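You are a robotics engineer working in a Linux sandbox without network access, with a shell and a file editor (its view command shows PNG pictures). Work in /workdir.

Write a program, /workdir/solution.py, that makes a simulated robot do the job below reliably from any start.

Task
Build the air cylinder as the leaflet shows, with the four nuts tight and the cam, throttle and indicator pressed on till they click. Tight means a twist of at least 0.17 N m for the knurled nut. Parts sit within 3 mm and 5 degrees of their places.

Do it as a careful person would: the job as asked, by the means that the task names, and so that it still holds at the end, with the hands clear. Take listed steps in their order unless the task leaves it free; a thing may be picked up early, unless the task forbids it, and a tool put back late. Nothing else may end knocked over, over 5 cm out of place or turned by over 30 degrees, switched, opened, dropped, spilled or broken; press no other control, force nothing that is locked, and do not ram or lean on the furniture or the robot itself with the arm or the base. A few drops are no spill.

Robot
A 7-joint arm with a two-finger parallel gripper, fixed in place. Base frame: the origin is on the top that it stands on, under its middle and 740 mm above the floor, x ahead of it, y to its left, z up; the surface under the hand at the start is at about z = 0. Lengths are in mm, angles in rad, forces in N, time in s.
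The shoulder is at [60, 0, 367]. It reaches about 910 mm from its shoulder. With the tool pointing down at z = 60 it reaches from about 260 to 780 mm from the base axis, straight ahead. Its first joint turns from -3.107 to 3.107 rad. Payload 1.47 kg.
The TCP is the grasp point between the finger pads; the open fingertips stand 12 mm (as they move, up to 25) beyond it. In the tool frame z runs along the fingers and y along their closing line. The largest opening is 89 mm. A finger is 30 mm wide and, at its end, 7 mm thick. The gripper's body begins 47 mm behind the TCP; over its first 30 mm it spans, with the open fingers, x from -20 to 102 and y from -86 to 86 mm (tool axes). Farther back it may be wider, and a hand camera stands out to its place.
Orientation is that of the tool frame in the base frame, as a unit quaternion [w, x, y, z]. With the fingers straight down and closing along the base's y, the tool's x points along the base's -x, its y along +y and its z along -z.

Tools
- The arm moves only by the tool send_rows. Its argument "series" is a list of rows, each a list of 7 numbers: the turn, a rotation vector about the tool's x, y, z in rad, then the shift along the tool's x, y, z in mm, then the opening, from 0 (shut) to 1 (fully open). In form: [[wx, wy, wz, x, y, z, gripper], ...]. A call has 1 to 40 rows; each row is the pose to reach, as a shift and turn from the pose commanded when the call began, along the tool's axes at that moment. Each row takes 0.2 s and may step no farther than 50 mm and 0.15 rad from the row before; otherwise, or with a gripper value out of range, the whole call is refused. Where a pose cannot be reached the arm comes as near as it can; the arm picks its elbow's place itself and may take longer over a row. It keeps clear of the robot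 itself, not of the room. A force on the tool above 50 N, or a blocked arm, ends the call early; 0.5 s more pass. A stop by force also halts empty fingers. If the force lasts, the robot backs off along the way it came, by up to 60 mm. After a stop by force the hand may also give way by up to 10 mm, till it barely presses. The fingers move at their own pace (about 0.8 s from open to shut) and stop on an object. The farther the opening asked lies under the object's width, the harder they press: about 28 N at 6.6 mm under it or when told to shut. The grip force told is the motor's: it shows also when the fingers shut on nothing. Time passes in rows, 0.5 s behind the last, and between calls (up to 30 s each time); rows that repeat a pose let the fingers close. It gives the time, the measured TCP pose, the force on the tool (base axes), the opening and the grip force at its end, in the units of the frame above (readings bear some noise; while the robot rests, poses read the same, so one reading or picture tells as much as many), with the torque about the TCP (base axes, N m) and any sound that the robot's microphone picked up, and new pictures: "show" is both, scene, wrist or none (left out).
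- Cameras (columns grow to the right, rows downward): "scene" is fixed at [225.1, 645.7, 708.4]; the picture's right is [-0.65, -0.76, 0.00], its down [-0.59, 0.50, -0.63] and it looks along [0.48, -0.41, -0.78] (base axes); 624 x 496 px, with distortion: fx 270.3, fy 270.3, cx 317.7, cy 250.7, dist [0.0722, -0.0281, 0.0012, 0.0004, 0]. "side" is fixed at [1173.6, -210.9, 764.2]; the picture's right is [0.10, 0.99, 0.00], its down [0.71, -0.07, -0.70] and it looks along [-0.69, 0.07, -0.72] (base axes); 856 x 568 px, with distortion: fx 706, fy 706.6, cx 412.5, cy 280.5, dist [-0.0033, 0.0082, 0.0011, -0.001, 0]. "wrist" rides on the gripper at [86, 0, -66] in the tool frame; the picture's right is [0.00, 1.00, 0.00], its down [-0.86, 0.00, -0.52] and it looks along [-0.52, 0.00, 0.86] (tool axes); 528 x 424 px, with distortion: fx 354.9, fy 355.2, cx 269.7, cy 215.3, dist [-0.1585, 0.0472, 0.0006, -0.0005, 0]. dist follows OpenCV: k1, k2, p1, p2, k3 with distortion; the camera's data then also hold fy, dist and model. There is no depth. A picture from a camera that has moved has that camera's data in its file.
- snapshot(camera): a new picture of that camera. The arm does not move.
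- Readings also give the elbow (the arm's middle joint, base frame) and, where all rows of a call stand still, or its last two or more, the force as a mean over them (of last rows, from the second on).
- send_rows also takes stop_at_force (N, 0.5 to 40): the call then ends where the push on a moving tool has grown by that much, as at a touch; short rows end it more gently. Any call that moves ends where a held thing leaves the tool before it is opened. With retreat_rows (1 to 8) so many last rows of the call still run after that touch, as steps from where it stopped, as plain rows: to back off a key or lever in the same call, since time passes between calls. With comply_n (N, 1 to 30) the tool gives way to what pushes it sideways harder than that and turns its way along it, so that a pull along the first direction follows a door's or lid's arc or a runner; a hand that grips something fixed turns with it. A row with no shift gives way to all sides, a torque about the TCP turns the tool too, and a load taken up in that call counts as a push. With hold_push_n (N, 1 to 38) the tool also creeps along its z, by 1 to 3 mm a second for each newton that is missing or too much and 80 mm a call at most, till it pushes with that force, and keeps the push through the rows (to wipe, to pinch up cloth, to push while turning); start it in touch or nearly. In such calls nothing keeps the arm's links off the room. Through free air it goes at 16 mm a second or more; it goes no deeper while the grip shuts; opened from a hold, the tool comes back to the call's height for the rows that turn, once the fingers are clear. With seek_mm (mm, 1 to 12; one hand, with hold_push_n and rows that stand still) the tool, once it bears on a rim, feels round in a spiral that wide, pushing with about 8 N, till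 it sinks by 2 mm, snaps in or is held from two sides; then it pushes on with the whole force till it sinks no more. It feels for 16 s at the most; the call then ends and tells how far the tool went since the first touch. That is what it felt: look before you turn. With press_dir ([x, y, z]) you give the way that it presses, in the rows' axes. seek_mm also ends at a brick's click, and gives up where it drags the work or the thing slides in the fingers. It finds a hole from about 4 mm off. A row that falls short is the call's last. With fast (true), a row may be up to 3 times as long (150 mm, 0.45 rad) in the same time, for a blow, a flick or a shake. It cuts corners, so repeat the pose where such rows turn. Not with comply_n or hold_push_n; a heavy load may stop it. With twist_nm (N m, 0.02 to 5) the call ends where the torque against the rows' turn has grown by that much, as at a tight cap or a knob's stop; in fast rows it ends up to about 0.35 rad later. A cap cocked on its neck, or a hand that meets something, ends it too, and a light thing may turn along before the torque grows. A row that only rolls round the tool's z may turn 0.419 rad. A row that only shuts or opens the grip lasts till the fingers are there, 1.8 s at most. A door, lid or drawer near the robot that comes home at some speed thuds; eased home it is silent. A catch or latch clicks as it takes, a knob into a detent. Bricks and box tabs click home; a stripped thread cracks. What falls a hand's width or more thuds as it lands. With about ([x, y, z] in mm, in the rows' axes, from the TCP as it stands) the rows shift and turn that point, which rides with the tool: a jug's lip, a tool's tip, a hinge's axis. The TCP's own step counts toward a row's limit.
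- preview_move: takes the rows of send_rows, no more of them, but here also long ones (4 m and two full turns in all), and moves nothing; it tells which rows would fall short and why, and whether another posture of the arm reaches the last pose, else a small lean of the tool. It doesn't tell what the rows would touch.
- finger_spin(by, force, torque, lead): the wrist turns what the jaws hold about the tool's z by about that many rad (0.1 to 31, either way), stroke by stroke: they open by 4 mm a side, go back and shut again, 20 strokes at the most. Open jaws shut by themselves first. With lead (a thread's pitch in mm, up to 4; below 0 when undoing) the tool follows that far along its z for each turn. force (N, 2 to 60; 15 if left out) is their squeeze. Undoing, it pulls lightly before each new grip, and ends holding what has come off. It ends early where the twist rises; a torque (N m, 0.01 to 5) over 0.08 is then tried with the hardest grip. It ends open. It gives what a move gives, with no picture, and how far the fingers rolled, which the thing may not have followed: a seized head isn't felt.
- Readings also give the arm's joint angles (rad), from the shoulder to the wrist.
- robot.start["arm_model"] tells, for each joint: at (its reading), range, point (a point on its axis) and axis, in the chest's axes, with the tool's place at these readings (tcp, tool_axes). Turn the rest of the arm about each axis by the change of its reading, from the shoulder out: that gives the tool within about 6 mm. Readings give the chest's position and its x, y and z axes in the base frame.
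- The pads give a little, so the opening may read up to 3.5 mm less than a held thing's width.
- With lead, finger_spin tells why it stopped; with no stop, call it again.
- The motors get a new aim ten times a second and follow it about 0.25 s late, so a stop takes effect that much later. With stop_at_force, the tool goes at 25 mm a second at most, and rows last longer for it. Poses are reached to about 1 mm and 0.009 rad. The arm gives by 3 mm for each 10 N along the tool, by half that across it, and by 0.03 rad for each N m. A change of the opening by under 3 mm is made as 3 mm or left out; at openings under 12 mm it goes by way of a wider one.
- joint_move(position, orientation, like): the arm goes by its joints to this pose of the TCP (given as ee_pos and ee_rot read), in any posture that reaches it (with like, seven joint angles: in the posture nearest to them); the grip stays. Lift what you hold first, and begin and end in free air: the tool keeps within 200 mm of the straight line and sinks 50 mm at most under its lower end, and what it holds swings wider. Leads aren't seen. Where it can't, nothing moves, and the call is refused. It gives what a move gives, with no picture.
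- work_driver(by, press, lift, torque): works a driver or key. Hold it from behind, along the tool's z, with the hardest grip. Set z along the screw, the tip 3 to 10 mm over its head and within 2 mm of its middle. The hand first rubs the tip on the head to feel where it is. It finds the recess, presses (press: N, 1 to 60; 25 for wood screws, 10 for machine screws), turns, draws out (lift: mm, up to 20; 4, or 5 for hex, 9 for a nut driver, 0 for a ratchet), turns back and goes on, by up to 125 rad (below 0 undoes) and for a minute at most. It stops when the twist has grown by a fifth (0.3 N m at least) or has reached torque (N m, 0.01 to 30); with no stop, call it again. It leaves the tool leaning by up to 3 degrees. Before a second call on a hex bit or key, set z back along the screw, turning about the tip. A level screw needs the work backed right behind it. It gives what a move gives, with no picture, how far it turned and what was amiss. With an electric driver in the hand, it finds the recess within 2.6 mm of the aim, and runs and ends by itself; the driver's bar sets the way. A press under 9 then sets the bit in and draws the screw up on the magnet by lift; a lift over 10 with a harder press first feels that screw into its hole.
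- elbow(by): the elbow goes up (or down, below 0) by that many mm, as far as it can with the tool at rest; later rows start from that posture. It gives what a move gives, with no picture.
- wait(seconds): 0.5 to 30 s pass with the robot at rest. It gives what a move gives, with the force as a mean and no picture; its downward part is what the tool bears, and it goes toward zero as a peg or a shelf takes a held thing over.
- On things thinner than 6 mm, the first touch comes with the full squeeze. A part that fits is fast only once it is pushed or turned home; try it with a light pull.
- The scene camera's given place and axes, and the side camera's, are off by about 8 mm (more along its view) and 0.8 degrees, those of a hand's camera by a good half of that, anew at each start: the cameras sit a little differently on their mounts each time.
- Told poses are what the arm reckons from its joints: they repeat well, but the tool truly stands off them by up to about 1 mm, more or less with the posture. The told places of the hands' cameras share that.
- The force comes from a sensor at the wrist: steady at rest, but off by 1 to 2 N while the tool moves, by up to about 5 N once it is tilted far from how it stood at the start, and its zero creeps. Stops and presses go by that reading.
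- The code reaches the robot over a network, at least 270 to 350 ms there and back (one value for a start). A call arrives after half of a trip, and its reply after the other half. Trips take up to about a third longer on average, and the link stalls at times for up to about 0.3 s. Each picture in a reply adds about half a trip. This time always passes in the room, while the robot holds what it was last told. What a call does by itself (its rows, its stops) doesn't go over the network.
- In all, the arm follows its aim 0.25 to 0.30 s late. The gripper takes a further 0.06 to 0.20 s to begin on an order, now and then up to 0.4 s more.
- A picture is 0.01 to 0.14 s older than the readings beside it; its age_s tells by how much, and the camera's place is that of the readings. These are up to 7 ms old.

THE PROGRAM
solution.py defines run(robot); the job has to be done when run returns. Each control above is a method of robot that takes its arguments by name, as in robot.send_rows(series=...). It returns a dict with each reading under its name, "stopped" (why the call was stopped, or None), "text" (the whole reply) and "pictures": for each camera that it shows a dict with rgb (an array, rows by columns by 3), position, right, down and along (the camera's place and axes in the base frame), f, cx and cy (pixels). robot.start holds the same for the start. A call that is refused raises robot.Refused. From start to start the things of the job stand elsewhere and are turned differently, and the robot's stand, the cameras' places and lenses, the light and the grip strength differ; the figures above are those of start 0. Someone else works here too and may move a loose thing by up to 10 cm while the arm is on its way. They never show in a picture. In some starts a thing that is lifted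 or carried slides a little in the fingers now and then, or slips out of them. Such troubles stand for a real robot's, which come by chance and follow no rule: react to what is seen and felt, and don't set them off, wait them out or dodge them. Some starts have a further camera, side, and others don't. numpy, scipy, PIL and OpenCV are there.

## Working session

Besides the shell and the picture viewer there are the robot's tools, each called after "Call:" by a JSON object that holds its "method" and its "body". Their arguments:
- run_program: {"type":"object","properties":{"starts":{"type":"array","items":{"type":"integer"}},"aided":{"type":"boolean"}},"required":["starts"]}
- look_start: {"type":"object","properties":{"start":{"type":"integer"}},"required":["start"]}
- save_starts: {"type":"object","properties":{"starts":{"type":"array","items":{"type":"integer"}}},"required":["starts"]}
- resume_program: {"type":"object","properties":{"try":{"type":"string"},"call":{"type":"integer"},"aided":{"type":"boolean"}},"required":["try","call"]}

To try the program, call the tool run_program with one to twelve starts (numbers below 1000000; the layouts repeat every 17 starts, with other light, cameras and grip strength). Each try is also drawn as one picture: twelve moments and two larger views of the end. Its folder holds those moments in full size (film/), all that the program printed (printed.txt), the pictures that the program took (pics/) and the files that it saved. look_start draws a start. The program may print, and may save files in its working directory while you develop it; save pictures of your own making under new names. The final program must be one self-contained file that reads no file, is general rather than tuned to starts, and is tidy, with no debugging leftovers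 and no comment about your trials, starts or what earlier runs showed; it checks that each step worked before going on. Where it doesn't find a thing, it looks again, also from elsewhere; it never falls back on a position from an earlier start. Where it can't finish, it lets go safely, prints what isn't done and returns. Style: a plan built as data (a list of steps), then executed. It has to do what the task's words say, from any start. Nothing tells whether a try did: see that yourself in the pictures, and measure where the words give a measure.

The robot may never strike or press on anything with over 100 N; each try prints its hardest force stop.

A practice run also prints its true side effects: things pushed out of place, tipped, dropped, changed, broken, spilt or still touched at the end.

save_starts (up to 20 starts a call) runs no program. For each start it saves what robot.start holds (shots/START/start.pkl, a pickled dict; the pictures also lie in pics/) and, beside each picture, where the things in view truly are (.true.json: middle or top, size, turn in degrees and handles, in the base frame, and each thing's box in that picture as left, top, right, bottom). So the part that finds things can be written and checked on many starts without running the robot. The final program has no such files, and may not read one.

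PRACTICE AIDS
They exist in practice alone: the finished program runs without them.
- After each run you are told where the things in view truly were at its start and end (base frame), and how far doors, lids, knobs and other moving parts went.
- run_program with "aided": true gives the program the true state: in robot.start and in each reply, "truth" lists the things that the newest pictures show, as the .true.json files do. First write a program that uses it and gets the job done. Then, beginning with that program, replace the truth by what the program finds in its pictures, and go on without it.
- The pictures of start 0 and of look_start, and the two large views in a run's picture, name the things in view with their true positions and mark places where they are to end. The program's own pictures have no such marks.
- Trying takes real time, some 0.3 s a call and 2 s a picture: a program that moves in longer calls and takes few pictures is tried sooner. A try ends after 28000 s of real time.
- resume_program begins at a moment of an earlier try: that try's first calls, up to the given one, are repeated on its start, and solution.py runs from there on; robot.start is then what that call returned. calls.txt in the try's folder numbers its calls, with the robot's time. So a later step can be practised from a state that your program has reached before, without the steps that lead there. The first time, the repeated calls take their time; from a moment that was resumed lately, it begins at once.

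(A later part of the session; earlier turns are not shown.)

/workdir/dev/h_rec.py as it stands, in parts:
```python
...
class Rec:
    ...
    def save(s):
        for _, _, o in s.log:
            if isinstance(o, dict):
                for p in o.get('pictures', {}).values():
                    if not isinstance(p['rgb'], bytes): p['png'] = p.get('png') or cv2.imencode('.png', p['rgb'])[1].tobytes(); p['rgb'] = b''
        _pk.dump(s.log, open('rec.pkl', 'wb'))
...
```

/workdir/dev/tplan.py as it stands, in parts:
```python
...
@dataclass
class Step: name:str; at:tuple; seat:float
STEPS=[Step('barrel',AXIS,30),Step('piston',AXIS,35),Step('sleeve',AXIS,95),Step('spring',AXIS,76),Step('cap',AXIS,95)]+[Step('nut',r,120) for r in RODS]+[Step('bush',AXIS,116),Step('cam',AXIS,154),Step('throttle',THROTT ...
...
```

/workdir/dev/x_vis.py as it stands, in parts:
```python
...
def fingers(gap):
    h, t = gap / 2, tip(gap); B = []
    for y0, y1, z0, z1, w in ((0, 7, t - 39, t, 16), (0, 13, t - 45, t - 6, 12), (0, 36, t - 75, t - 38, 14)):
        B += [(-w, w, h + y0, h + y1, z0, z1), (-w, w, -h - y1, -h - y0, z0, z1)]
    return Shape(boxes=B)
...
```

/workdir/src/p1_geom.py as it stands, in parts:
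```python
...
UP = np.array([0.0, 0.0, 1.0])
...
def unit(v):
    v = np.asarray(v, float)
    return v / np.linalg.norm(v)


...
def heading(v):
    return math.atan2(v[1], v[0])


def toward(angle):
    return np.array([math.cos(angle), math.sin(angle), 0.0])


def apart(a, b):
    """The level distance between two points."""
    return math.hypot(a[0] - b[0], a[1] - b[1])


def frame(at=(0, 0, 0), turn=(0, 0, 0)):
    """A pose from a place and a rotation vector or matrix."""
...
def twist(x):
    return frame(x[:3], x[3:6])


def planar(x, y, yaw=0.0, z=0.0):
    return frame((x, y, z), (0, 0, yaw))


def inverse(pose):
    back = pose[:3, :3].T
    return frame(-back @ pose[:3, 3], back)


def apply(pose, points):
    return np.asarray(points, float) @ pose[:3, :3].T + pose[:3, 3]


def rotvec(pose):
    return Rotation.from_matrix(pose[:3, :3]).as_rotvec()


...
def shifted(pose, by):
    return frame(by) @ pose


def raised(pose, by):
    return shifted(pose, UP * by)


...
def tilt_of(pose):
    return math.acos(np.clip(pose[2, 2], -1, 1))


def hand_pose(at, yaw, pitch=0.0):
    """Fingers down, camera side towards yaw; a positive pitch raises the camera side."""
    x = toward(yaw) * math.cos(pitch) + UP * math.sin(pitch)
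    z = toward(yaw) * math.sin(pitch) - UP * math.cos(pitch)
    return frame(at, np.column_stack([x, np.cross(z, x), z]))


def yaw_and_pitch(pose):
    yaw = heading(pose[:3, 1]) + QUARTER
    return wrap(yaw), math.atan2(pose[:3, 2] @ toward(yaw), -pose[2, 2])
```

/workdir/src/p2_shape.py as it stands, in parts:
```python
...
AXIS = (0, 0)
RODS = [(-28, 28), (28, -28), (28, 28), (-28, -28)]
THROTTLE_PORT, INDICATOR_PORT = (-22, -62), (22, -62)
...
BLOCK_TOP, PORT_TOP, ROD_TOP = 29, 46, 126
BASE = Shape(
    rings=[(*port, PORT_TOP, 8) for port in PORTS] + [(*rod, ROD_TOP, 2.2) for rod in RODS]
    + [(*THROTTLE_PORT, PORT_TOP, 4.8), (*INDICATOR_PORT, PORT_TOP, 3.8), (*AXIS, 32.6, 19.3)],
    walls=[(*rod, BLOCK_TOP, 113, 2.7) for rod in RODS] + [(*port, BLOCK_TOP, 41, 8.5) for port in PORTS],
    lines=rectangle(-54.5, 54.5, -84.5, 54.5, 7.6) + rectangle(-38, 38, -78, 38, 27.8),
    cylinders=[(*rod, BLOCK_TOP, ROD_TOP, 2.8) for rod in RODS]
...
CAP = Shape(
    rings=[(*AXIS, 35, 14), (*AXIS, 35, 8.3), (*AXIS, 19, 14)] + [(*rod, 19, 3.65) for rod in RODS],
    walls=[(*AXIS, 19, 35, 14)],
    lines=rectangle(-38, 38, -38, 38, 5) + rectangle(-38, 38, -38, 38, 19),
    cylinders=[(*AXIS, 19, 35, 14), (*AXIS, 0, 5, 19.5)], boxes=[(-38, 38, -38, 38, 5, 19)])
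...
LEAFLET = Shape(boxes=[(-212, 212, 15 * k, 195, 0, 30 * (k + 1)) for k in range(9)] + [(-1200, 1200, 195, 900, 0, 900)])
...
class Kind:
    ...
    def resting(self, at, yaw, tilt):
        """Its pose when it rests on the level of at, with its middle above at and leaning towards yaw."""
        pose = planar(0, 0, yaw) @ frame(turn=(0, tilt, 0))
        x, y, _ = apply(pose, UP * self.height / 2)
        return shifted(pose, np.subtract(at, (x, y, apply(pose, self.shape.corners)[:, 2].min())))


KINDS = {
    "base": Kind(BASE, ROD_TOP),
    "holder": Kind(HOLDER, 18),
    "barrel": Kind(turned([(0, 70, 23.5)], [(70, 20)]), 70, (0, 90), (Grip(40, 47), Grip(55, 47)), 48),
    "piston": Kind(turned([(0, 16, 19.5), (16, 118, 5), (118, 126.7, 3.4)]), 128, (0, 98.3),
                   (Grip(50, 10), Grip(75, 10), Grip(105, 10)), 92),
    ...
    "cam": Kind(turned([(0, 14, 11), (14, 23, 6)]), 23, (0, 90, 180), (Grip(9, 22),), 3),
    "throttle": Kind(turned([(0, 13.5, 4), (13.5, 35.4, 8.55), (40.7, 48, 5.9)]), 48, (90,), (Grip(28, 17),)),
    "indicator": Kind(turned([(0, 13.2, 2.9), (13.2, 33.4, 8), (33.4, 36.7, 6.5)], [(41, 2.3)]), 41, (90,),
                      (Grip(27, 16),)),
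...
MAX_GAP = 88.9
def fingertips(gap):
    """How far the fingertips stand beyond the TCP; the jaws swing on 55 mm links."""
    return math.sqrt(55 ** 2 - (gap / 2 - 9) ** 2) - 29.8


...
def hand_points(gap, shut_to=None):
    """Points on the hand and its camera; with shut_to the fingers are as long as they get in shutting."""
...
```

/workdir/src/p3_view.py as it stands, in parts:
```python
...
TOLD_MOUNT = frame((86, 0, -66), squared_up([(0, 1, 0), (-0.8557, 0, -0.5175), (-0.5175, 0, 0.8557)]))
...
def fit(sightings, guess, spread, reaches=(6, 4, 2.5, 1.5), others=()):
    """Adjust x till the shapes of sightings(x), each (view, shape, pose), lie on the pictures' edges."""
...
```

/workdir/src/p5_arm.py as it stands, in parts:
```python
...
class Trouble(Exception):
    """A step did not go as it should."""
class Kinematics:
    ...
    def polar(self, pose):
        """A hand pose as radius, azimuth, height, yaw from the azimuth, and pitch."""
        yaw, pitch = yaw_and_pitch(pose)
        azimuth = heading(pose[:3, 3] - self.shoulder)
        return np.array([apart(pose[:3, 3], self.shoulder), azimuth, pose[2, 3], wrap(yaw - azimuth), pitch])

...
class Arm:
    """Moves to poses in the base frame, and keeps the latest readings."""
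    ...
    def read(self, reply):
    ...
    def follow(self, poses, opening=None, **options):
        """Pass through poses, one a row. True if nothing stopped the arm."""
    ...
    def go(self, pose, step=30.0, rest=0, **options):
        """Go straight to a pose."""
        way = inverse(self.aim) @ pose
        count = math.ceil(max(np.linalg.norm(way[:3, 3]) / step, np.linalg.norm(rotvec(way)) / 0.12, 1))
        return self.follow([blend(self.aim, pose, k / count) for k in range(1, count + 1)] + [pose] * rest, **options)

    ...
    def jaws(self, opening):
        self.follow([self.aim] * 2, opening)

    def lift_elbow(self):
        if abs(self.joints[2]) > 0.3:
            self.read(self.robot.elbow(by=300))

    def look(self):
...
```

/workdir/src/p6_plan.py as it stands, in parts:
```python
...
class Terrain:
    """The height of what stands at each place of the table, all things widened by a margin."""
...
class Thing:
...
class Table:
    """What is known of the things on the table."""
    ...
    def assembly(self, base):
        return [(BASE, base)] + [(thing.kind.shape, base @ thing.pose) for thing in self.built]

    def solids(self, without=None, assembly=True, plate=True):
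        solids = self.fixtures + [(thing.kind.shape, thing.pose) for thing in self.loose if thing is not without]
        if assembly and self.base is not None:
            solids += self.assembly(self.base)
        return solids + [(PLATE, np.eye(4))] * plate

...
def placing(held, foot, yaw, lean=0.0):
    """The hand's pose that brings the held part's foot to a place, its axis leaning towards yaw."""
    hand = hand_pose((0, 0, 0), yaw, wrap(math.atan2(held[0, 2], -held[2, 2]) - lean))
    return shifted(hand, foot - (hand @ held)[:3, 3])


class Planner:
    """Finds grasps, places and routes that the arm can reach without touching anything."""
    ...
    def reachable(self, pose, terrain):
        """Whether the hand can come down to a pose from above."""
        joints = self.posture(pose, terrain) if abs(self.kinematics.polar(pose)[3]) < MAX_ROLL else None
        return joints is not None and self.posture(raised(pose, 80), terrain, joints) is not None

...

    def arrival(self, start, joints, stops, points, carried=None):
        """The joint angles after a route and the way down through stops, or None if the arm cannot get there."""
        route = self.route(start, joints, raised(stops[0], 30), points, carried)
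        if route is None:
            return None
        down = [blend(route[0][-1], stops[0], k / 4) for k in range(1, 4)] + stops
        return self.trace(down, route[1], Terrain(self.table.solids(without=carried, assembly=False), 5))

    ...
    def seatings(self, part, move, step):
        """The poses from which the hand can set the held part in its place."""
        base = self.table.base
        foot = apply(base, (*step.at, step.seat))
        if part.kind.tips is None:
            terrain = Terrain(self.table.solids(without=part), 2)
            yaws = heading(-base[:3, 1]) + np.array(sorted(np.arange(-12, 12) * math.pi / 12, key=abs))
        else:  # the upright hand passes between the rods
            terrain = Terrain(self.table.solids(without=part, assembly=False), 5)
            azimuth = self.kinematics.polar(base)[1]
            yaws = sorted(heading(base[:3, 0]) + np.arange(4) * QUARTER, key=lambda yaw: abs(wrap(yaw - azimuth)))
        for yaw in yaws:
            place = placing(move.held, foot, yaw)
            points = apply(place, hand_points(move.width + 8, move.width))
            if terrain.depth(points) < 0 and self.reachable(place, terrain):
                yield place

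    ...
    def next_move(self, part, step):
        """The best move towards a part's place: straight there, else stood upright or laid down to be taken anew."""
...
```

```bash
cd /workdir; python - <<'E'
s=open('src/p6_plan.py').read()
s=s.replace('''    def arrival(self''','''    def viewpoint(self, target, distance, attitudes):
        """A route to the first of the attitudes (roll, pitch) from which the camera can look at a point."""
        terrain = Terrain(self.table.solids(), 18)
        for roll, pitch in attitudes:
            hand = hand_pose((0, 0, 0), heading(target - self.kinematics.shoulder) + roll, pitch)
            pose = shifted(hand, target - apply(hand @ TOLD_MOUNT, UP * distance))
            if terrain.depth(apply(pose, hand_points(MAX_GAP))) < -15 and self.reachable(pose, terrain):
                route = self.route(self.arm.aim, self.arm.joints, pose, hand_points(MAX_GAP))
                if route:
                    return route[0]
        return None

    def pressing(self, top):
        """The pose at which the tips of the shut fingers stand on a point of the assembly."""
        terrain = Terrain(self.table.solids(), 4)
        azimuth = heading(top - self.kinematics.shoulder)
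        for pitch, roll in itertools.product((0, -0.12, 0.12), sorted(np.arange(-2.6, 2.7, 0.2), key=abs)):
            hand = hand_pose((0, 0, 0), azimuth + roll, pitch)
            pose = shifted(hand, top - apply(hand, UP * fingertips(0)))
            if terrain.depth(apply(raised(pose, 4), hand_points(0))) < 0 and self.reachable(pose, terrain):
                return pose
        raise Trouble("there is no room to press")

    def arrival(self''')
s=s.replace('''step.at, step.seat))''','''step.at, step.release))''')
open('src/p6_plan.py','w').write(s)
s=open('dev/tplan.py').read()
s=s.replace("seat:float","release:float").replace("st.seat","st.release")
open('dev/tplan.py','w').write(s)
E
cat > src/p7_job.py <<'E'
# ---------------------------------------------------------------- the job

class Lost(Trouble):
    """A part is no longer where it was taken to be."""


HANDLINGS = 9           # how often one part is taken up at the most
NUT_TIPS, NUT_OPENING, NUT_SWING = 124.5, 26.5, 2.6
NUT_RUN = 36.0          # a nut turns at least this far before it seats
TIGHT = 0.195           # 0.17 is asked for; the rest covers the sensor's noise
PROBES = [(0.0, 0.0)] + [tuple(ring * toward(math.tau * k / (6 * ring))[:2]) for ring in (1, 2, 3) for k in range(6 * ring)]


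class Job:
    def __init__(self, robot):
        self.arm = Arm(robot)
        self.table = Table()
        self.planner = Planner(self.arm, self.table)
        self.part = self.move = None    # what the hand holds, and how

    # ---- moving

    def check(self, arrived=True):
        """After a move: the held part is still there and the arm got where it should."""
        if self.part and ("left the tool" in (self.arm.stopped or "") or self.arm.gap < self.move.width - 5):
            raise Lost(f"the {self.part.name} slipped out")
        if not arrived:
            raise Trouble(f"the arm did not get there: {self.arm.stopped or 'it fell short'}")

    def travel(self, goal, opening=None):
        """Go to a pose, or as near above it as is clear of things."""
        points = self.move.points(self.part.kind) if self.part else hand_points(MAX_GAP)
        route = self.planner.route(self.arm.aim, self.arm.joints, goal, points, self.part)
        if route is None:
            raise Trouble("there is no clear way")
        self.check(self.arm.follow(route[0], opening))

    def feel(self, goal, force=5, step=5.0):
        """Go gently towards a pose. True if nothing was touched on the way."""
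        free = self.arm.go(goal, step, rest=1, stop_at_force=force)
        self.check()
        return free

    def rise(self):
        """Lift the hand straight up till its fingers are above all that stands near."""
        points = apply(self.arm.aim, hand_points(MAX_GAP))
        depth = Terrain(self.table.solids(), 10).depth(points)
        self.check(self.arm.go(raised(self.arm.aim, np.clip(depth + 15, 20, 120)), 12))

    def settle(self):
        """Bring the arm from any posture to the middle, with the camera outwards and the elbow up."""
        arm = self.arm
        _, azimuth, height, roll, _ = arm.kinematics.polar(arm.aim)
        roll = min((roll + k * math.tau for k in (-1, 0, 1)), key=lambda turn: abs(turn + arm.joints[6]))
        arm.go(raised(arm.aim, 400 - height), opening=MAX_GAP)
        start, end = arm.aim[:3, 3], np.array([660 if arm.joints[1] > 0 else 400, 0, 400])
        arm.follow([hand_pose(start + (end - start) * share, (azimuth + roll) * (1 - share))
                    for share in np.linspace(0, 1, 31)[1:]])
        arm.lift_elbow()
        arm.lift_elbow()

    # ---- looking

    def view_of(self, target, distance, attitudes):
        route = self.planner.viewpoint(np.asarray(target, float), distance, attitudes)
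        if route is None or not self.arm.follow(route, MAX_GAP):
            return None
        return self.arm.look()

    def survey(self):
        """Look all round, find the base, calibrate the camera on it and take stock of the table."""
        self.settle()
        views = []
        for yaw in np.linspace(-2.7, 2.7, 7):
            self.check(self.arm.go(hand_pose((420, 0, 480), yaw, -0.12), 40))
            views.append(self.arm.look())
        self.find_fixtures(views)
        target = apply(self.table.base, (0, -15, 65))
        close = [self.view_of(target, distance, [(roll * share, pitch) for share in (1, 0.8, 0.6)])
                 for roll, pitch, distance in ((2.1, 0, 230), (0.7, -0.25, 230), (0, 0.4, 230), (-0.7, -0.25, 230), (-2.1, 0, 230))]
        close = [view for view in close if view]
        self.calibrate(views, close)
        self.take_stock(views + close)

    def calibrate(self, far, close):
        base, sightings = self.table.base, []
        for view in close:
            fits = [fit(lambda x: [(view, BASE, base @ twist(x))], (dx, dy, 0, 0, 0, 0), (5, 5, 4, 0.01, 0.01, 0.02), (8, 5, 3, 2))
                    for dx in (-5, 0, 5) for dy in (-5, 0, 5)]
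            best = max(fits, key=lambda found: found.match)
            sightings.append((view, inverse(view.camera) @ base @ twist(best.x)))
        marks = np.array([(0, 0, 30), (30, 30, 120), (-30, -30, 120), (30, -60, 40), (-50, 50, 0)])
        spread = np.array([5, 5, 8, 0.01, 0.01, 0.01, 20, 20, 0.1])

        def misses(x):
            return np.r_[np.ravel([apply(view.tool @ TOLD_MOUNT @ twist(x[:6]) @ seen, marks) - apply(base @ planar(*x[6:]), marks)
                                   for view, seen in sightings]), x / spread]

        def drawn(x):
            for view in far + close:
                view.mount = TOLD_MOUNT @ twist(x[:6])
            return [(view, BASE, base @ planar(*x[6:])) for view in far + close]

        rough = least_squares(misses, np.zeros(9), loss="soft_l1")
        found = fit(drawn, rough.x, spread, (3, 2, 1.5))
        drawn(found.x)
        self.arm.mount, self.table.base = close[0].mount, base @ planar(*found.x[6:])
        note("calib", rough.x, np.sqrt((rough.fun ** 2).mean()), found)

    def track_base(self, view):
        """Correct the pose of the base, which stands loose, from a close view."""
        base = self.table.base
        shown = [(BASE, np.eye(4))] + [(CAP, thing.pose) for thing in self.table.built if thing.name == "cap"]
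        hiding = self.table.assembly(base)[1:] + ([(self.part.kind.shape, view.tool @ self.move.held)] if self.part else [])
        found = fit(lambda x: [(view, shape, base @ planar(*x) @ pose) for shape, pose in shown],
                    (0, 0, 0), (2, 2, 0.02), (5, 3, 2, 1.5), hiding)
        note("base", found)
        if found.count > 60 and found.match > 0.35:
            self.table.base = base @ planar(*found.x)

    def track_held(self, view):
        """Correct the pose of the held part, which may have slid in the fingers."""
        kind, there = self.part.kind, view.tool @ self.move.held
        pivot = hand_pose(apply(view.tool, UP * (fingertips(self.move.width) - 6)), yaw_and_pitch(view.tool)[0])

        def slid(x):
            return pivot @ frame(x[:3], (0, x[3], 0)) @ inverse(pivot) @ there

        fits = [fit(lambda x: [(view, kind.shape, slid(x))], (0, 0, drop, 0), (0.15, 0.5, 4, 0.05), (5, 3, 2, 1.5))
                for drop in (0, 4, 8)]
        found = max(fits, key=lambda one: one.match - 0.01 * abs(one.x[2]))
        note("held", found, [round(one.match, 2) for one in fits])
        if found.match > 0.3:
            x = found.x * (0, 1, abs(found.x[2]) > 1.2, abs(found.x[3]) > 0.035)
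            self.move = replace(self.move, held=inverse(view.tool) @ slid(x))

    # ---- handling

    def take(self, part, move):
        """Pick a part up. False if it turned out to lie elsewhere, so that the move has to be planned anew."""
        arm = self.arm
        self.travel(raised(move.entry, 60), MAX_GAP)
        planned, view = part.pose, arm.look()
        self.spot(part, view)
        change = part.pose @ inverse(planned)
        if apart(apply(change, part.middle), part.middle) > 5 or np.linalg.norm(rotvec(change)) > 0.15:
            return False
        arm.jaws(move.opening)
        if not (self.feel(change @ move.entry) and (move.entry is move.pick or self.feel(change @ move.pick))):
            self.back_out(move)
            raise Trouble(f"the hand met something on its way to the {part.name}")
        view = arm.look()
        found = refine(part.kind, part.pose, [view], 2.0)
        note("low", found.x, found.match)
        if found.match < 0.25 or np.hypot(*found.x[:2]) > 4:
            self.back_out(move)
            return False
        part.pose = nudged(part.kind, part.pose, found.x)
        held = centred(inverse(arm.pose) @ part.pose)
        note("H", held[:3, 3], move.held[:3, 3])
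        arm.jaws(0)
        if abs(arm.gap - move.width + 1) > 3.5:
            arm.jaws(move.opening)
            self.back_out(move)
            raise Trouble(f"the jaws did not close on the {part.name}")
        self.part, self.move = part, replace(move, held=held, pick=change @ move.pick, entry=change @ move.entry)
        self.check(arm.go(raised(self.move.pick, 8), 8) and arm.go(raised(self.move.entry, 22), 8))
        self.track_held(arm.look())
        return True

    def back_out(self, move):
        self.arm.go(self.arm.aim @ inverse(move.pick) @ move.entry, 10)
        self.rise()

    def let_go(self):
        part, self.part = self.part, None
        part.pose = self.arm.pose @ self.move.held
        self.arm.jaws(self.move.width + 12)
        return part

    def put_down(self, place):
        """Leave the held part on the table."""
        self.travel(raised(place, 20))
        self.feel(raised(place, 5))
        self.feel(raised(place, -2.5), 3, 1.5)
        part = self.let_go()
        part.pose = rested(part.kind, part.pose)
        self.rise()

    def insert(self, step):
        """Lower the held part into its place, feeling round for the way in where it catches."""
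        arm, yaw = self.arm, yaw_and_pitch(self.move.place)[0] - heading(self.table.base[:3, 0])

        def at(height, offset=(0, 0)):
            base = self.table.base
            return placing(self.move.held, apply(base, (*np.add(step.at, offset), height)), heading(base[:3, 0]) + yaw)

        self.travel(at(step.entry + 20))
        self.feel(at(step.entry + 9))
        view = arm.look()
        self.track_held(view)
        self.track_base(view)
        level = step.entry
        for offset in PROBES:
            self.check(arm.go(at(level + 2.5, offset), 4, rest=1))
            zero = arm.force
            self.feel(at(step.release - 2, offset), 3.5, 2)
            level = (arm.pose @ self.move.held)[2, 3]
            note("probe", np.round(offset, 1), apply(inverse(self.table.base), (arm.pose @ self.move.held)[:3, 3]),
                 (arm.force - zero) @ self.table.base[:3, :3])
            if level < step.release + 1.8:
                return
            self.check(arm.go(raised(arm.aim, 3), 4))
        self.check(arm.go(at(step.entry + 20), 5))
        raise Trouble(f"the {step.name} does not go in")

    # ---- fastening

    def mean_torque(self, count):
        readings = []
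        for _ in range(count):
            self.arm.read(self.arm.robot.wait(seconds=0.5))
            readings.append(self.arm.torque)
        return np.mean(readings)

    def tighten(self, zero):
        """Turn the gripped nut on in small steps. True once it bears the twist that is asked for."""
        readings = []
        for _ in range(22):
            self.arm.roll(0.06)
            readings.append(self.arm.torque - zero)
            if readings[-1] > TIGHT - 0.02:
                twist_now = self.mean_torque(6) - zero
                note("twist", np.round(readings, 2), twist_now)
                if twist_now > TIGHT:
                    return True
            if len(readings) >= 6 and np.mean(readings[-6:]) < 0.05:
                break
        note("loose", np.round(readings, 2))
        return False

    def screw(self, step):
        """Run the nut down in strokes and tighten it."""
        arm, width = self.arm, self.move.width
        middle = apply(self.table.base, (*step.at, NUT_TIPS + fingertips(width)))
        wound_back = hand_pose(middle, heading(middle - arm.kinematics.shoulder) + NUT_SWING)
        turned, zero = 0.0, None
        for _ in range(16):
            before = arm.kinematics.polar(arm.aim)[3]
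            arm.roll(before + NUT_SWING, opening=0, twist_nm=0.2)
            seated = arm.stopped is not None
            after = arm.kinematics.polar(arm.aim)[3]
            turned += before - after
            note("stroke", round(turned, 1), arm.force, arm.torque, arm.gap, seated)
            self.check()
            arm.roll(after - NUT_SWING, opening=NUT_OPENING)
            arm.go(wound_back, 3)
            if seated or turned > NUT_RUN:
                zero = self.mean_torque(6) if zero is None else zero
                arm.jaws(0)
                if self.tighten(zero):
                    return
        raise Trouble("the nut does not get tight")

    def press(self, step, heard):
        """Press a part home with the shut fingers, till it clicks."""
        arm = self.arm
        touch = self.planner.pressing(apply(self.table.base, (*step.at, step.home + KINDS[step.name].height)))
        self.travel(raised(touch, 15), 0)
        if self.feel(raised(touch, -4), 4, 2):
            self.rise()
            raise Lost(f"the {step.name} is not in its place")
        note("touch", arm.pose[2, 3] - touch[2, 3], arm.force)
        for force in (24, 32):
            arm.go(raised(arm.aim, -22), 1, stop_at_force=force)
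            note("pressed", arm.pose[2, 3] - touch[2, 3], arm.force, [sound for sound in arm.sounds[heard:] if sound])
            arm.go(raised(touch, 1), 3)
            clicked = any("snap" in sound or "click" in sound for sound in arm.sounds[heard:])
            if clicked:
                break
        self.rise()
        if not clicked:
            note("NO CLICK")

    # ---- the steps of the plan

    def mount(self, step):
        """Bring the step's part one move nearer to its place. True once it is there and fast."""
        part = self.nearest(step.name)
        self.arm.lift_elbow()
        move = self.planner.next_move(part, step)
        note("move", step.name, self.arm.kinematics.polar(move.pick), self.arm.kinematics.polar(move.place), move.final)
        if not self.take(part, move):
            return False
        if not move.final:
            self.put_down(move.place @ move.held @ inverse(self.move.held))
            return False
        self.insert(step)
        heard = len(self.arm.sounds) - 1
        if step.fastening == "screw":
            self.screw(step)
        self.let_go()
        self.table.loose.remove(part)
        self.table.built.append(Thing(step.name, planar(*step.at, 0, step.home)))
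        self.rise()
        if step.fastening == "press":
            self.press(step, heard)
        note("in", self.arm.look() and None)
        return True

    def recover(self, trouble):
        """Get the hand free and clear after something went wrong."""
        if self.part and isinstance(trouble, Lost):
            part, self.part = self.part, None
            part.pose = self.arm.pose @ self.move.held
            self.arm.jaws(self.move.opening)
            self.rise()
            self.search(part)
        elif self.part:
            self.put_down(self.move.entry)
        else:
            self.rise()

    def perform(self, step):
        for _ in range(HANDLINGS):
            try:
                if self.mount(step):
                    return
            except Trouble as trouble:
                note("TROUBLE", trouble)
                self.recover(trouble)
        raise Trouble(f"the {step.name} could not be fitted")


# ---------------------------------------------------------------- the plan

@dataclass(frozen=True)
class Step:
    """One panel of the leaflet; the heights are those of the part's foot."""
    name: str
    at: tuple           # in the frame of the base
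    entry: float        # where it first meets the assembly
    release: float      # where the hand has done lowering it
    home: float
    fastening: str = None


PLAN = [
    Step("barrel", AXIS, 35, 30, 30),
    Step("piston", AXIS, 100, 35, 35),
    Step("sleeve", AXIS, 163, 97, 51),
    Step("spring", AXIS, 163, 78, 51),
    Step("cap", AXIS, 163, 95, 95),
    *(Step("nut", rod, ROD_TOP, 120, 114, "screw") for rod in RODS),
    Step("bush", AXIS, 163, 116, 116),
    Step("cam", AXIS, 163, 154, 153, "press"),
    Step("throttle", THROTTLE_PORT, PORT_TOP, 37, 33, "press"),
    Step("indicator", INDICATOR_PORT, PORT_TOP, 37, 33, "press"),
]
E
cat > src/p4_find.py <<'E'
# ---------------------------------------------------------------- finding things

def nudged(kind, pose, x):
    """A pose shifted along the table and turned about the thing's middle."""
    middle = frame(apply(pose, UP * kind.height / 2))
    return middle @ planar(*x) @ inverse(middle) @ pose


def rested(kind, pose):
    """The nearest pose in which a part rests on the table."""
    tilt = math.radians(min(kind.tilts, key=lambda degrees: abs(math.radians(degrees) - tilt_of(pose))))
    yaw = heading(pose[:3, 2] if math.sin(tilt) > 0.2 else pose[:3, 0] * math.cos(tilt))
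    return kind.resting(apply(pose, UP * kind.height / 2) * (1, 1, 0), yaw, tilt)


def refine(kind, pose, views, spread):
    """Fit a resting part's place and turn to pictures."""
    turns = kind.shape.boxes.size or math.sin(tilt_of(pose)) > 0.2
    return fit(lambda x: [(view, kind.shape, nudged(kind, pose, x)) for view in views], (0, 0, 0),
               (spread, spread, spread / 30 if turns else 1e-4), (2.5 * spread, 1.5 * spread, 2, 1.5))


def centred(held):
    """A part's pose in the tool's frame once the jaws have lined it up between them."""
    station = held[:3, 3] + held[:3, 2] * ((18 * UP - held[:3, 3]) @ held[:3, 2])
    axis = unit(held[:3, 2] * (1, 0, 1))
    foot = station * (1, 0, 1) - axis * ((station - held[:3, 3]) @ held[:3, 2])
    return frame(foot, np.column_stack([np.cross((0, 1, 0), axis), (0, 1, 0), axis]))


E
cat > dev/stub.py <<'E'

# ---- truth stand-ins for finding
def note(tag,*a):
    R=JOB.arm.robot; print(f'[{R.n} t={R.t:.0f} rt={_tm.time()-R.t0:.0f}]',tag,*a,flush=True)
def tname(t): return t['name'].split()[-1]
def tpose(t):
    k=KINDS[tname(t)]; tilt=math.radians(min(k.tilts,key=lambda d:abs(d-t['tilt'])))
    return k.resting((*t['centre'][:2],0),math.radians(t['yaw']),tilt)
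def alltruth(job):
    T={}
    for e in job.arm.robot.log:
        if isinstance(e[2],dict):
            for t in e[2].get('truth',[]): T[tname(t)+(str(t['centre'][:2]) if tname(t)=='nut' else '')]=t
    return list(T.values())
def find_fixtures(self,views):
    for t in alltruth(self):
        x,y,_=t['centre']; P=planar(x,y,math.radians(t['yaw']))
        if tname(t)=='base': self.table.base=P@planar(1,13,.02)
        elif tname(t)=='leaflet': self.table.fixtures.append((LEAFLET,P@planar(0,-96)))
        else: self.table.loose.append(Thing(tname(t),tpose(t)))
    pts=np.array([t.middle[:2] for t in self.table.loose]); pts=np.vstack([pts+90*toward(a)[:2] for a in np.arange(8)*math.pi/4])
    self.table.outline=cv2.convexHull(pts.astype(np.float32))
def lasttruth(job):
    return next(e[2]['truth'] for e in job.arm.robot.log[::-1] if isinstance(e[2],dict) and e[0]=='snapshot')
def cands(job,part):
    others=[t for t in job.table.loose if t is not part and t.name==part.name]
    return [t for t in lasttruth(job) if tname(t)==part.name and t['foot_top_z'][0]<20 and all(apart(t['centre'],o.middle)>8 for o in others)]
def spot(self,part,view):
    c=cands(self,part)
    if not c: note('not in view'); return self.search(part)
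    t=min(c,key=lambda t:apart(t['centre'],part.middle))
    P=part.pose
    if apart(t['centre'],part.middle)>4 or abs(t['tilt']-math.degrees(tilt_of(P)))>10: note('MOVED',t); P=tpose(t)
    f=refine(part.kind,P,[view],3); note('seen',f); part.pose=nudged(part.kind,P,f.x)
def search(self,part):
    c=part.middle*(1,1,0)
    for d,at in((330,[(0,.5),(0,.2),(1,.2),(-1,.2)]),(330,[(1.5,.2),(1,.2),(0,0)]),(500,[(-1.5,.3),(0,.5),(0,0)])):
        v=self.view_of(c,d,at)
        if v and cands(self,part):
            t=min(cands(self,part),key=lambda t:apart(t['centre'],c)); note('FOUND',t); P=tpose(t)
            if t['tilt']>20:
                fs=[(refine(part.kind,Q,[v],3),Q) for Q in (part.kind.resting((*t['centre'][:2],0),a,tilt_of(P)) for a in np.arange(16)*math.tau/16)]
                f,Q=max(fs,key=lambda e:e[0].match); P=nudged(part.kind,Q,f.x); note('axis',math.degrees(heading(P[:3,2])),f)
            part.pose=P; return
    raise Trouble('not found')
def nearest(self,name): return min((t for t in self.table.loose if t.name==name),key=lambda t:apart(t.middle,self.table.base[:3,3]))
Job.find_fixtures=find_fixtures; Job.take_stock=lambda s,v:None; Job.spot=spot; Job.search=search; Job.nearest=nearest
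def run(robot):
    global JOB
    robot=Rec(robot)
    try:
        JOB=Job(robot); JOB.survey()
        for step in PLAN:
            JOB.perform(step); note('DONE',step.name,[(tname(t),t['centre'],t['tilt'],t['foot_top_z']) for t in lasttruth(JOB) if tname(t) in(step.name,'base') and t['centre'][2]>30])
        JOB.arm.go(raised(JOB.arm.aim,80))
    except BaseException: _tb.print_exc()
    robot.save()
E
sed -i 's/^LIMIT_S, LIMIT_CALLS = .*/LIMIT_S, LIMIT_CALLS = 2700, 1500/' dev/h_rec.py
cat > mk.sh <<'E'
#!/bin/sh
cat src/p1_geom.py src/p2_shape.py src/p3_view.py src/p4_find.py src/p5_arm.py src/p6_plan.py src/p7_job.py dev/h_rec.py > /tmp/sol.py; echo >> /tmp/sol.py; cat "$@" >> /tmp/sol.py; cp /tmp/sol.py solution.py; python -c "import solution"
E
chmod +x mk.sh; ./mk.sh dev/stub.py; python -m pyflakes solution.py 2>/dev/null | head
```

```text
(no output)
```

```bash
cd /workdir && cat mk.sh && wc -l src/*.py dev/*.py && cat src/p1_geom.py src/p2_shape.py
```

```text
#!/bin/sh
cat src/p1_geom.py src/p2_shape.py src/p3_view.py src/p4_find.py src/p5_arm.py src/p6_plan.py src/p7_job.py dev/h_rec.py > /tmp/sol.py; echo >> /tmp/sol.py; cat "$@" >> /tmp/sol.py; cp /tmp/sol.py solution.py; python -c "import solution"
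   106 src/p1_geom.py
   167 src/p2_shape.py
   115 src/p3_view.py
    30 src/p4_find.py
   131 src/p5_arm.py
   325 src/p6_plan.py
   359 src/p7_job.py
    84 dev/c1_geom.py
   244 dev/c2_shape.py
   105 dev/c4_arm.py
    22 dev/e1.py
    60 dev/e2.py
    46 dev/e3.py
   102 dev/e4.py
   113 dev/e5.py
   158 dev/e6.py
   175 dev/e7.py
    16 dev/e8.py
    30 dev/g1.py
    30 dev/g2.py
    42 dev/g3.py
    43 dev/h_rec.py
    30 dev/ikfit.py
   433 dev/lib0.py
    11 dev/mont.py
    15 dev/rv.py
    57 dev/stub.py
    41 dev/tplan.py
    75 dev/x_lib.py
   111 dev/x_vis.py
  3276 total
"""Builds the air cylinder of the leaflet, guided by the wrist camera and the force sensor.

Lengths are in mm, angles in rad, forces in N and twists in N m. A pose is a 4 x 4 matrix in the
robot's base frame. A part's own frame has its origin in the middle of its foot and z along its axis.
"""
import functools
import itertools
import math
from dataclasses import dataclass, replace

import cv2
import numpy as np
from scipy.optimize import least_squares
from scipy.spatial.transform import Rotation

# ---------------------------------------------------------------- poses

UP = np.array([0.0, 0.0, 1.0])
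QUARTER = math.pi / 2


def unit(v):
    v = np.asarray(v, float)
    return v / np.linalg.norm(v)


def wrap(angle):
    return (angle + math.pi) % math.tau - math.pi


def heading(v):
    return math.atan2(v[1], v[0])


def toward(angle):
    return np.array([math.cos(angle), math.sin(angle), 0.0])


def apart(a, b):
    """The level distance between two points."""
    return math.hypot(a[0] - b[0], a[1] - b[1])


def frame(at=(0, 0, 0), turn=(0, 0, 0)):
    """A pose from a place and a rotation vector or matrix."""
    pose = np.eye(4)
    turn = np.array(turn, float)
    pose[:3, :3] = turn if turn.ndim == 2 else cv2.Rodrigues(turn)[0]
    pose[:3, 3] = at
    return pose


def twist(x):
    return frame(x[:3], x[3:6])


def planar(x, y, yaw=0.0, z=0.0):
    return frame((x, y, z), (0, 0, yaw))


def inverse(pose):
    back = pose[:3, :3].T
    return frame(-back @ pose[:3, 3], back)


def apply(pose, points):
    return np.asarray(points, float) @ pose[:3, :3].T + pose[:3, 3]


def rotvec(pose):
    return Rotation.from_matrix(pose[:3, :3]).as_rotvec()


def squared_up(columns):
    return Rotation.from_matrix(np.column_stack(columns)).as_matrix()


def shifted(pose, by):
    return frame(by) @ pose


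def raised(pose, by):
    return shifted(pose, UP * by)


def blend(a, b, share):
    step = inverse(a) @ b
    return a @ frame(step[:3, 3] * share, rotvec(step) * share)


def tilt_of(pose):
    return math.acos(np.clip(pose[2, 2], -1, 1))


def hand_pose(at, yaw, pitch=0.0):
    """Fingers down, camera side towards yaw; a positive pitch raises the camera side."""
    x = toward(yaw) * math.cos(pitch) + UP * math.sin(pitch)
    z = toward(yaw) * math.sin(pitch) - UP * math.cos(pitch)
    return frame(at, np.column_stack([x, np.cross(z, x), z]))


def yaw_and_pitch(pose):
    yaw = heading(pose[:3, 1]) + QUARTER
    return wrap(yaw), math.atan2(pose[:3, 2] @ toward(yaw), -pose[2, 2])


# ---------------------------------------------------------------- shapes

def circle(x, y, z, r, count):
    a = np.linspace(0, math.tau, count, endpoint=False)
    return np.c_[x + r * np.cos(a), y + r * np.sin(a), z + 0 * a]


class Shape:
    """The edges of a thing that show in pictures, and the solids that it is made of."""

    def __init__(self, rings=(), walls=(), lines=(), cylinders=(), boxes=()):
        self.cylinders = np.reshape(cylinders, (-1, 5)).astype(float)  # x, y, z0, z1, r
        self.boxes = np.reshape(boxes, (-1, 3, 2)).astype(float)       # low and high of x, y, z
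        self.hulls = [np.vstack([circle(x, y, z, r, 16) for z in (z0, z1)]) for x, y, z0, z1, r in self.cylinders]
        self.hulls += [np.array(list(itertools.product(*box))) for box in self.boxes]
        self.corners = np.vstack(self.hulls)
        points, tangents = [np.zeros((0, 3))], [np.zeros((0, 3))]
        for x, y, z, r in rings:
            points.append(circle(x, y, z, r, int(10 + 2 * r)))
            tangents.append(np.cross(UP, points[-1] - (x, y, z)) / r)
        for a, b in np.array(lines, float):
            count = int(3 + min(np.linalg.norm(b - a) / 5, 25))
            points.append(np.linspace(a, b, count + 2)[1:-1])
            tangents.append(np.tile(unit(b - a), (count, 1)))
        levels = [(x, y, z, r, side) for x, y, z0, z1, r in walls for side in (-1, 1)
                  for z in np.linspace(z0, z1, int(5 + (z1 - z0) / 6))[1:-1]]
        self.levels = np.reshape(levels, (-1, 5))
        self.points = np.vstack(points)
        self.tangents = np.vstack(tangents + [np.tile(UP, (len(levels), 1))])

    def edges(self, eye):
        """Points on the edges, with the outlines of round walls as seen from eye."""
        x, y, z, r, side = self.levels.T
        dx, dy = eye[0] - x, eye[1] - y
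        a = np.arctan2(dy, dx) + side * np.arccos(r / np.maximum(np.hypot(dx, dy), r))
        return np.vstack([self.points, np.c_[x + r * np.cos(a), y + r * np.sin(a), z]])

    def hides(self, eye, points, grow):
        """Which points lie behind the solids, these grown by a margin."""
        ray = points - eye
        ray[np.abs(ray) < 1e-9] = 1e-9
        hidden = np.zeros(len(points), bool)
        for x, y, z0, z1, r in self.cylinders:
            off = eye[:2] - (x, y)
            a, b = (ray[:, :2] ** 2).sum(1), ray[:, :2] @ off
            root = np.sqrt(np.maximum(b * b - a * (off @ off - (r + grow) ** 2), 0))
            ends = (np.array([[z0 - grow], [z1 + grow]]) - eye[2]) / ray[:, 2]
            hidden |= (np.maximum(np.maximum((-b - root) / a, ends.min(0)), 0)
                       < np.minimum(np.minimum((root - b) / a, ends.max(0)), 1))
        for box in self.boxes:
            ends = ((box + (-grow, grow)).T - eye)[:, None] / ray
            hidden |= np.maximum(ends.min(0).max(1), 0) < np.minimum(ends.max(0).min(1), 1)
        return hidden


def rectangle(x0, x1, y0, y1, z):
    corners = [(x0, y0, z), (x1, y0, z), (x1, y1, z), (x0, y1, z)]
    return list(zip(corners, corners[1:] + corners[:1]))


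def turned(steps, rings=()):
    """A turned part from its steps (z0, z1, radius) and further rings (z, radius)."""
    rings = [(z, r) for z0, z1, r in steps for z in (z0, z1)] + list(rings)
    steps = [(0, 0, *step) for step in steps]
    return Shape(rings=[(0, 0, z, r) for z, r in rings], walls=steps, cylinders=steps)


# In the frame of the cylinder's base, z is the cylinder's axis and the ports lie towards -y.
AXIS = (0, 0)
RODS = [(-28, 28), (28, -28), (28, 28), (-28, -28)]
THROTTLE_PORT, INDICATOR_PORT = (-22, -62), (22, -62)
PORTS = [THROTTLE_PORT, INDICATOR_PORT]
BLOCK_TOP, PORT_TOP, ROD_TOP = 29, 46, 126

BASE = Shape(
    rings=[(*port, PORT_TOP, 8) for port in PORTS] + [(*rod, ROD_TOP, 2.2) for rod in RODS]
    + [(*THROTTLE_PORT, PORT_TOP, 4.8), (*INDICATOR_PORT, PORT_TOP, 3.8), (*AXIS, 32.6, 19.3)],
    walls=[(*rod, BLOCK_TOP, 113, 2.7) for rod in RODS] + [(*port, BLOCK_TOP, 41, 8.5) for port in PORTS],
    lines=rectangle(-54.5, 54.5, -84.5, 54.5, 7.6) + rectangle(-38, 38, -78, 38, 27.8),
    cylinders=[(*rod, BLOCK_TOP, ROD_TOP, 2.8) for rod in RODS]
    + [(*port, BLOCK_TOP, PORT_TOP, 8) for port in PORTS] + [(*AXIS, BLOCK_TOP, 32.6, 19.3)],
    boxes=[(-54.5, 54.5, -84.5, 54.5, 0, 7.6), (-38, 38, -78, 38, 7.6, 27.8)])

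CAP = Shape(
    rings=[(*AXIS, 35, 14), (*AXIS, 35, 8.3), (*AXIS, 19, 14)] + [(*rod, 19, 3.65) for rod in RODS],
    walls=[(*AXIS, 19, 35, 14)],
    lines=rectangle(-38, 38, -38, 38, 5) + rectangle(-38, 38, -38, 38, 19),
    cylinders=[(*AXIS, 19, 35, 14), (*AXIS, 0, 5, 19.5)], boxes=[(-38, 38, -38, 38, 5, 19)])

HOLDER = Shape(lines=rectangle(-45, 45, -16, 16, 18) + rectangle(-45, 45, -16, 16, 0),
               boxes=[(-45, 45, -16, 16, 0, 18)])

# The leaflet stands on its x axis and leans back along y; the wall is behind it.
LEAFLET = Shape(boxes=[(-212, 212, 15 * k, 195, 0, 30 * (k + 1)) for k in range(9)] + [(-1200, 1200, 195, 900, 0, 900)])

# The robot stands on a plate that overhangs a round pedestal.
PEDESTAL = Shape(cylinders=[(0, 0, 0, 70, 112), (60, 0, 100, 370, 62)])
PLATE = Shape(boxes=[(-135, 135, -140, 220, 68, 100)])


@dataclass(frozen=True)
class Grip:
    station: float          # the place on the part's axis that comes between the pads
    width: float
    square: bool = False    # the pads lie on flats


@dataclass(frozen=True)
class Kind:
    shape: Shape
    height: float
    tilts: tuple = (0,)     # the tilts of its axis at which it can rest, in degrees
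    grips: tuple = ()
    tips: float = None      # where the fingertips are when it is set in place from straight above

    def resting(self, at, yaw, tilt):
        """Its pose when it rests on the level of at, with its middle above at and leaning towards yaw."""
        pose = planar(0, 0, yaw) @ frame(turn=(0, tilt, 0))
        x, y, _ = apply(pose, UP * self.height / 2)
        return shifted(pose, np.subtract(at, (x, y, apply(pose, self.shape.corners)[:, 2].min())))


KINDS = {
    "base": Kind(BASE, ROD_TOP),
    "holder": Kind(HOLDER, 18),
    "barrel": Kind(turned([(0, 70, 23.5)], [(70, 20)]), 70, (0, 90), (Grip(40, 47), Grip(55, 47)), 48),
    "piston": Kind(turned([(0, 16, 19.5), (16, 118, 5), (118, 126.7, 3.4)]), 128, (0, 98.3),
                   (Grip(50, 10), Grip(75, 10), Grip(105, 10)), 92),
    "sleeve": Kind(turned([(0, 20, 10)], [(20, 5.7)]), 20, (0, 90), (Grip(11, 20),), 7),
    "spring": Kind(turned([(1, 42, 17.6)], [(42, 15.6)]), 43, (0, 90), (Grip(24, 36),), 26),
    "cap": Kind(CAP, 35, (0, 90, 180), (Grip(14, 76, True), Grip(31, 28)), 8),
    "nut": Kind(turned([(0, 5.2, 6.3), (5.2, 17, 10.9)], [(17, 3.5)]), 17, (0, 47, 90, 180), (Grip(11, 22),), 7),
    "bush": Kind(turned([(0, 14, 7.85), (14, 24, 11)], [(24, 5.5)]), 24, (0, 77, 90, 180), (Grip(19, 22),), 14),
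    "cam": Kind(turned([(0, 14, 11), (14, 23, 6)]), 23, (0, 90, 180), (Grip(9, 22),), 3),
    "throttle": Kind(turned([(0, 13.5, 4), (13.5, 35.4, 8.55), (40.7, 48, 5.9)]), 48, (90,), (Grip(28, 17),)),
    "indicator": Kind(turned([(0, 13.2, 2.9), (13.2, 33.4, 8), (33.4, 36.7, 6.5)], [(41, 2.3)]), 41, (90,),
                      (Grip(27, 16),)),
}

MAX_GAP = 88.9


def fingertips(gap):
    """How far the fingertips stand beyond the TCP; the jaws swing on 55 mm links."""
    return math.sqrt(55 ** 2 - (gap / 2 - 9) ** 2) - 29.8


def finger_boxes(gap, tip):
    layers = [(16, 7, 0, 40), (11, 13, 6, 45), (14, 19, 38, 55), (10, 44, 52, 80)]
    return [(-wide, wide, *sorted((side * gap / 2, side * (gap / 2 + thick))), tip - top, tip - foot)
            for wide, thick, foot, top in layers for side in (-1, 1)]


@functools.cache
def hand_points(gap, shut_to=None):
    """Points on the hand and its camera; with shut_to the fingers are as long as they get in shutting."""
    boxes = finger_boxes(gap, fingertips(gap if shut_to is None else shut_to)) + [
        (-22, 22, -55, 55, -77, -47), (-31, 31, -55, 55, -120, -77), (-41, 41, -50, 50, -160, -120),
        (-57, -30, -22, 22, -128, -78), (68, 117, -28, 28, -110, -55), (35, 80, -10, 10, -138, -95),
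        (-46, 46, -46, 46, -295, -160)]
    points = []
    for box in np.reshape(boxes, (-1, 3, 2)).astype(float):
        grid = np.array(list(itertools.product(*(np.linspace(a, b, int((b - a) / 8) + 2) for a, b in box))))
        points.append(grid[np.isin(grid[:, 0], box[0]) | (grid[:, 2] == box[2, 1])])
    return np.vstack(points)
```

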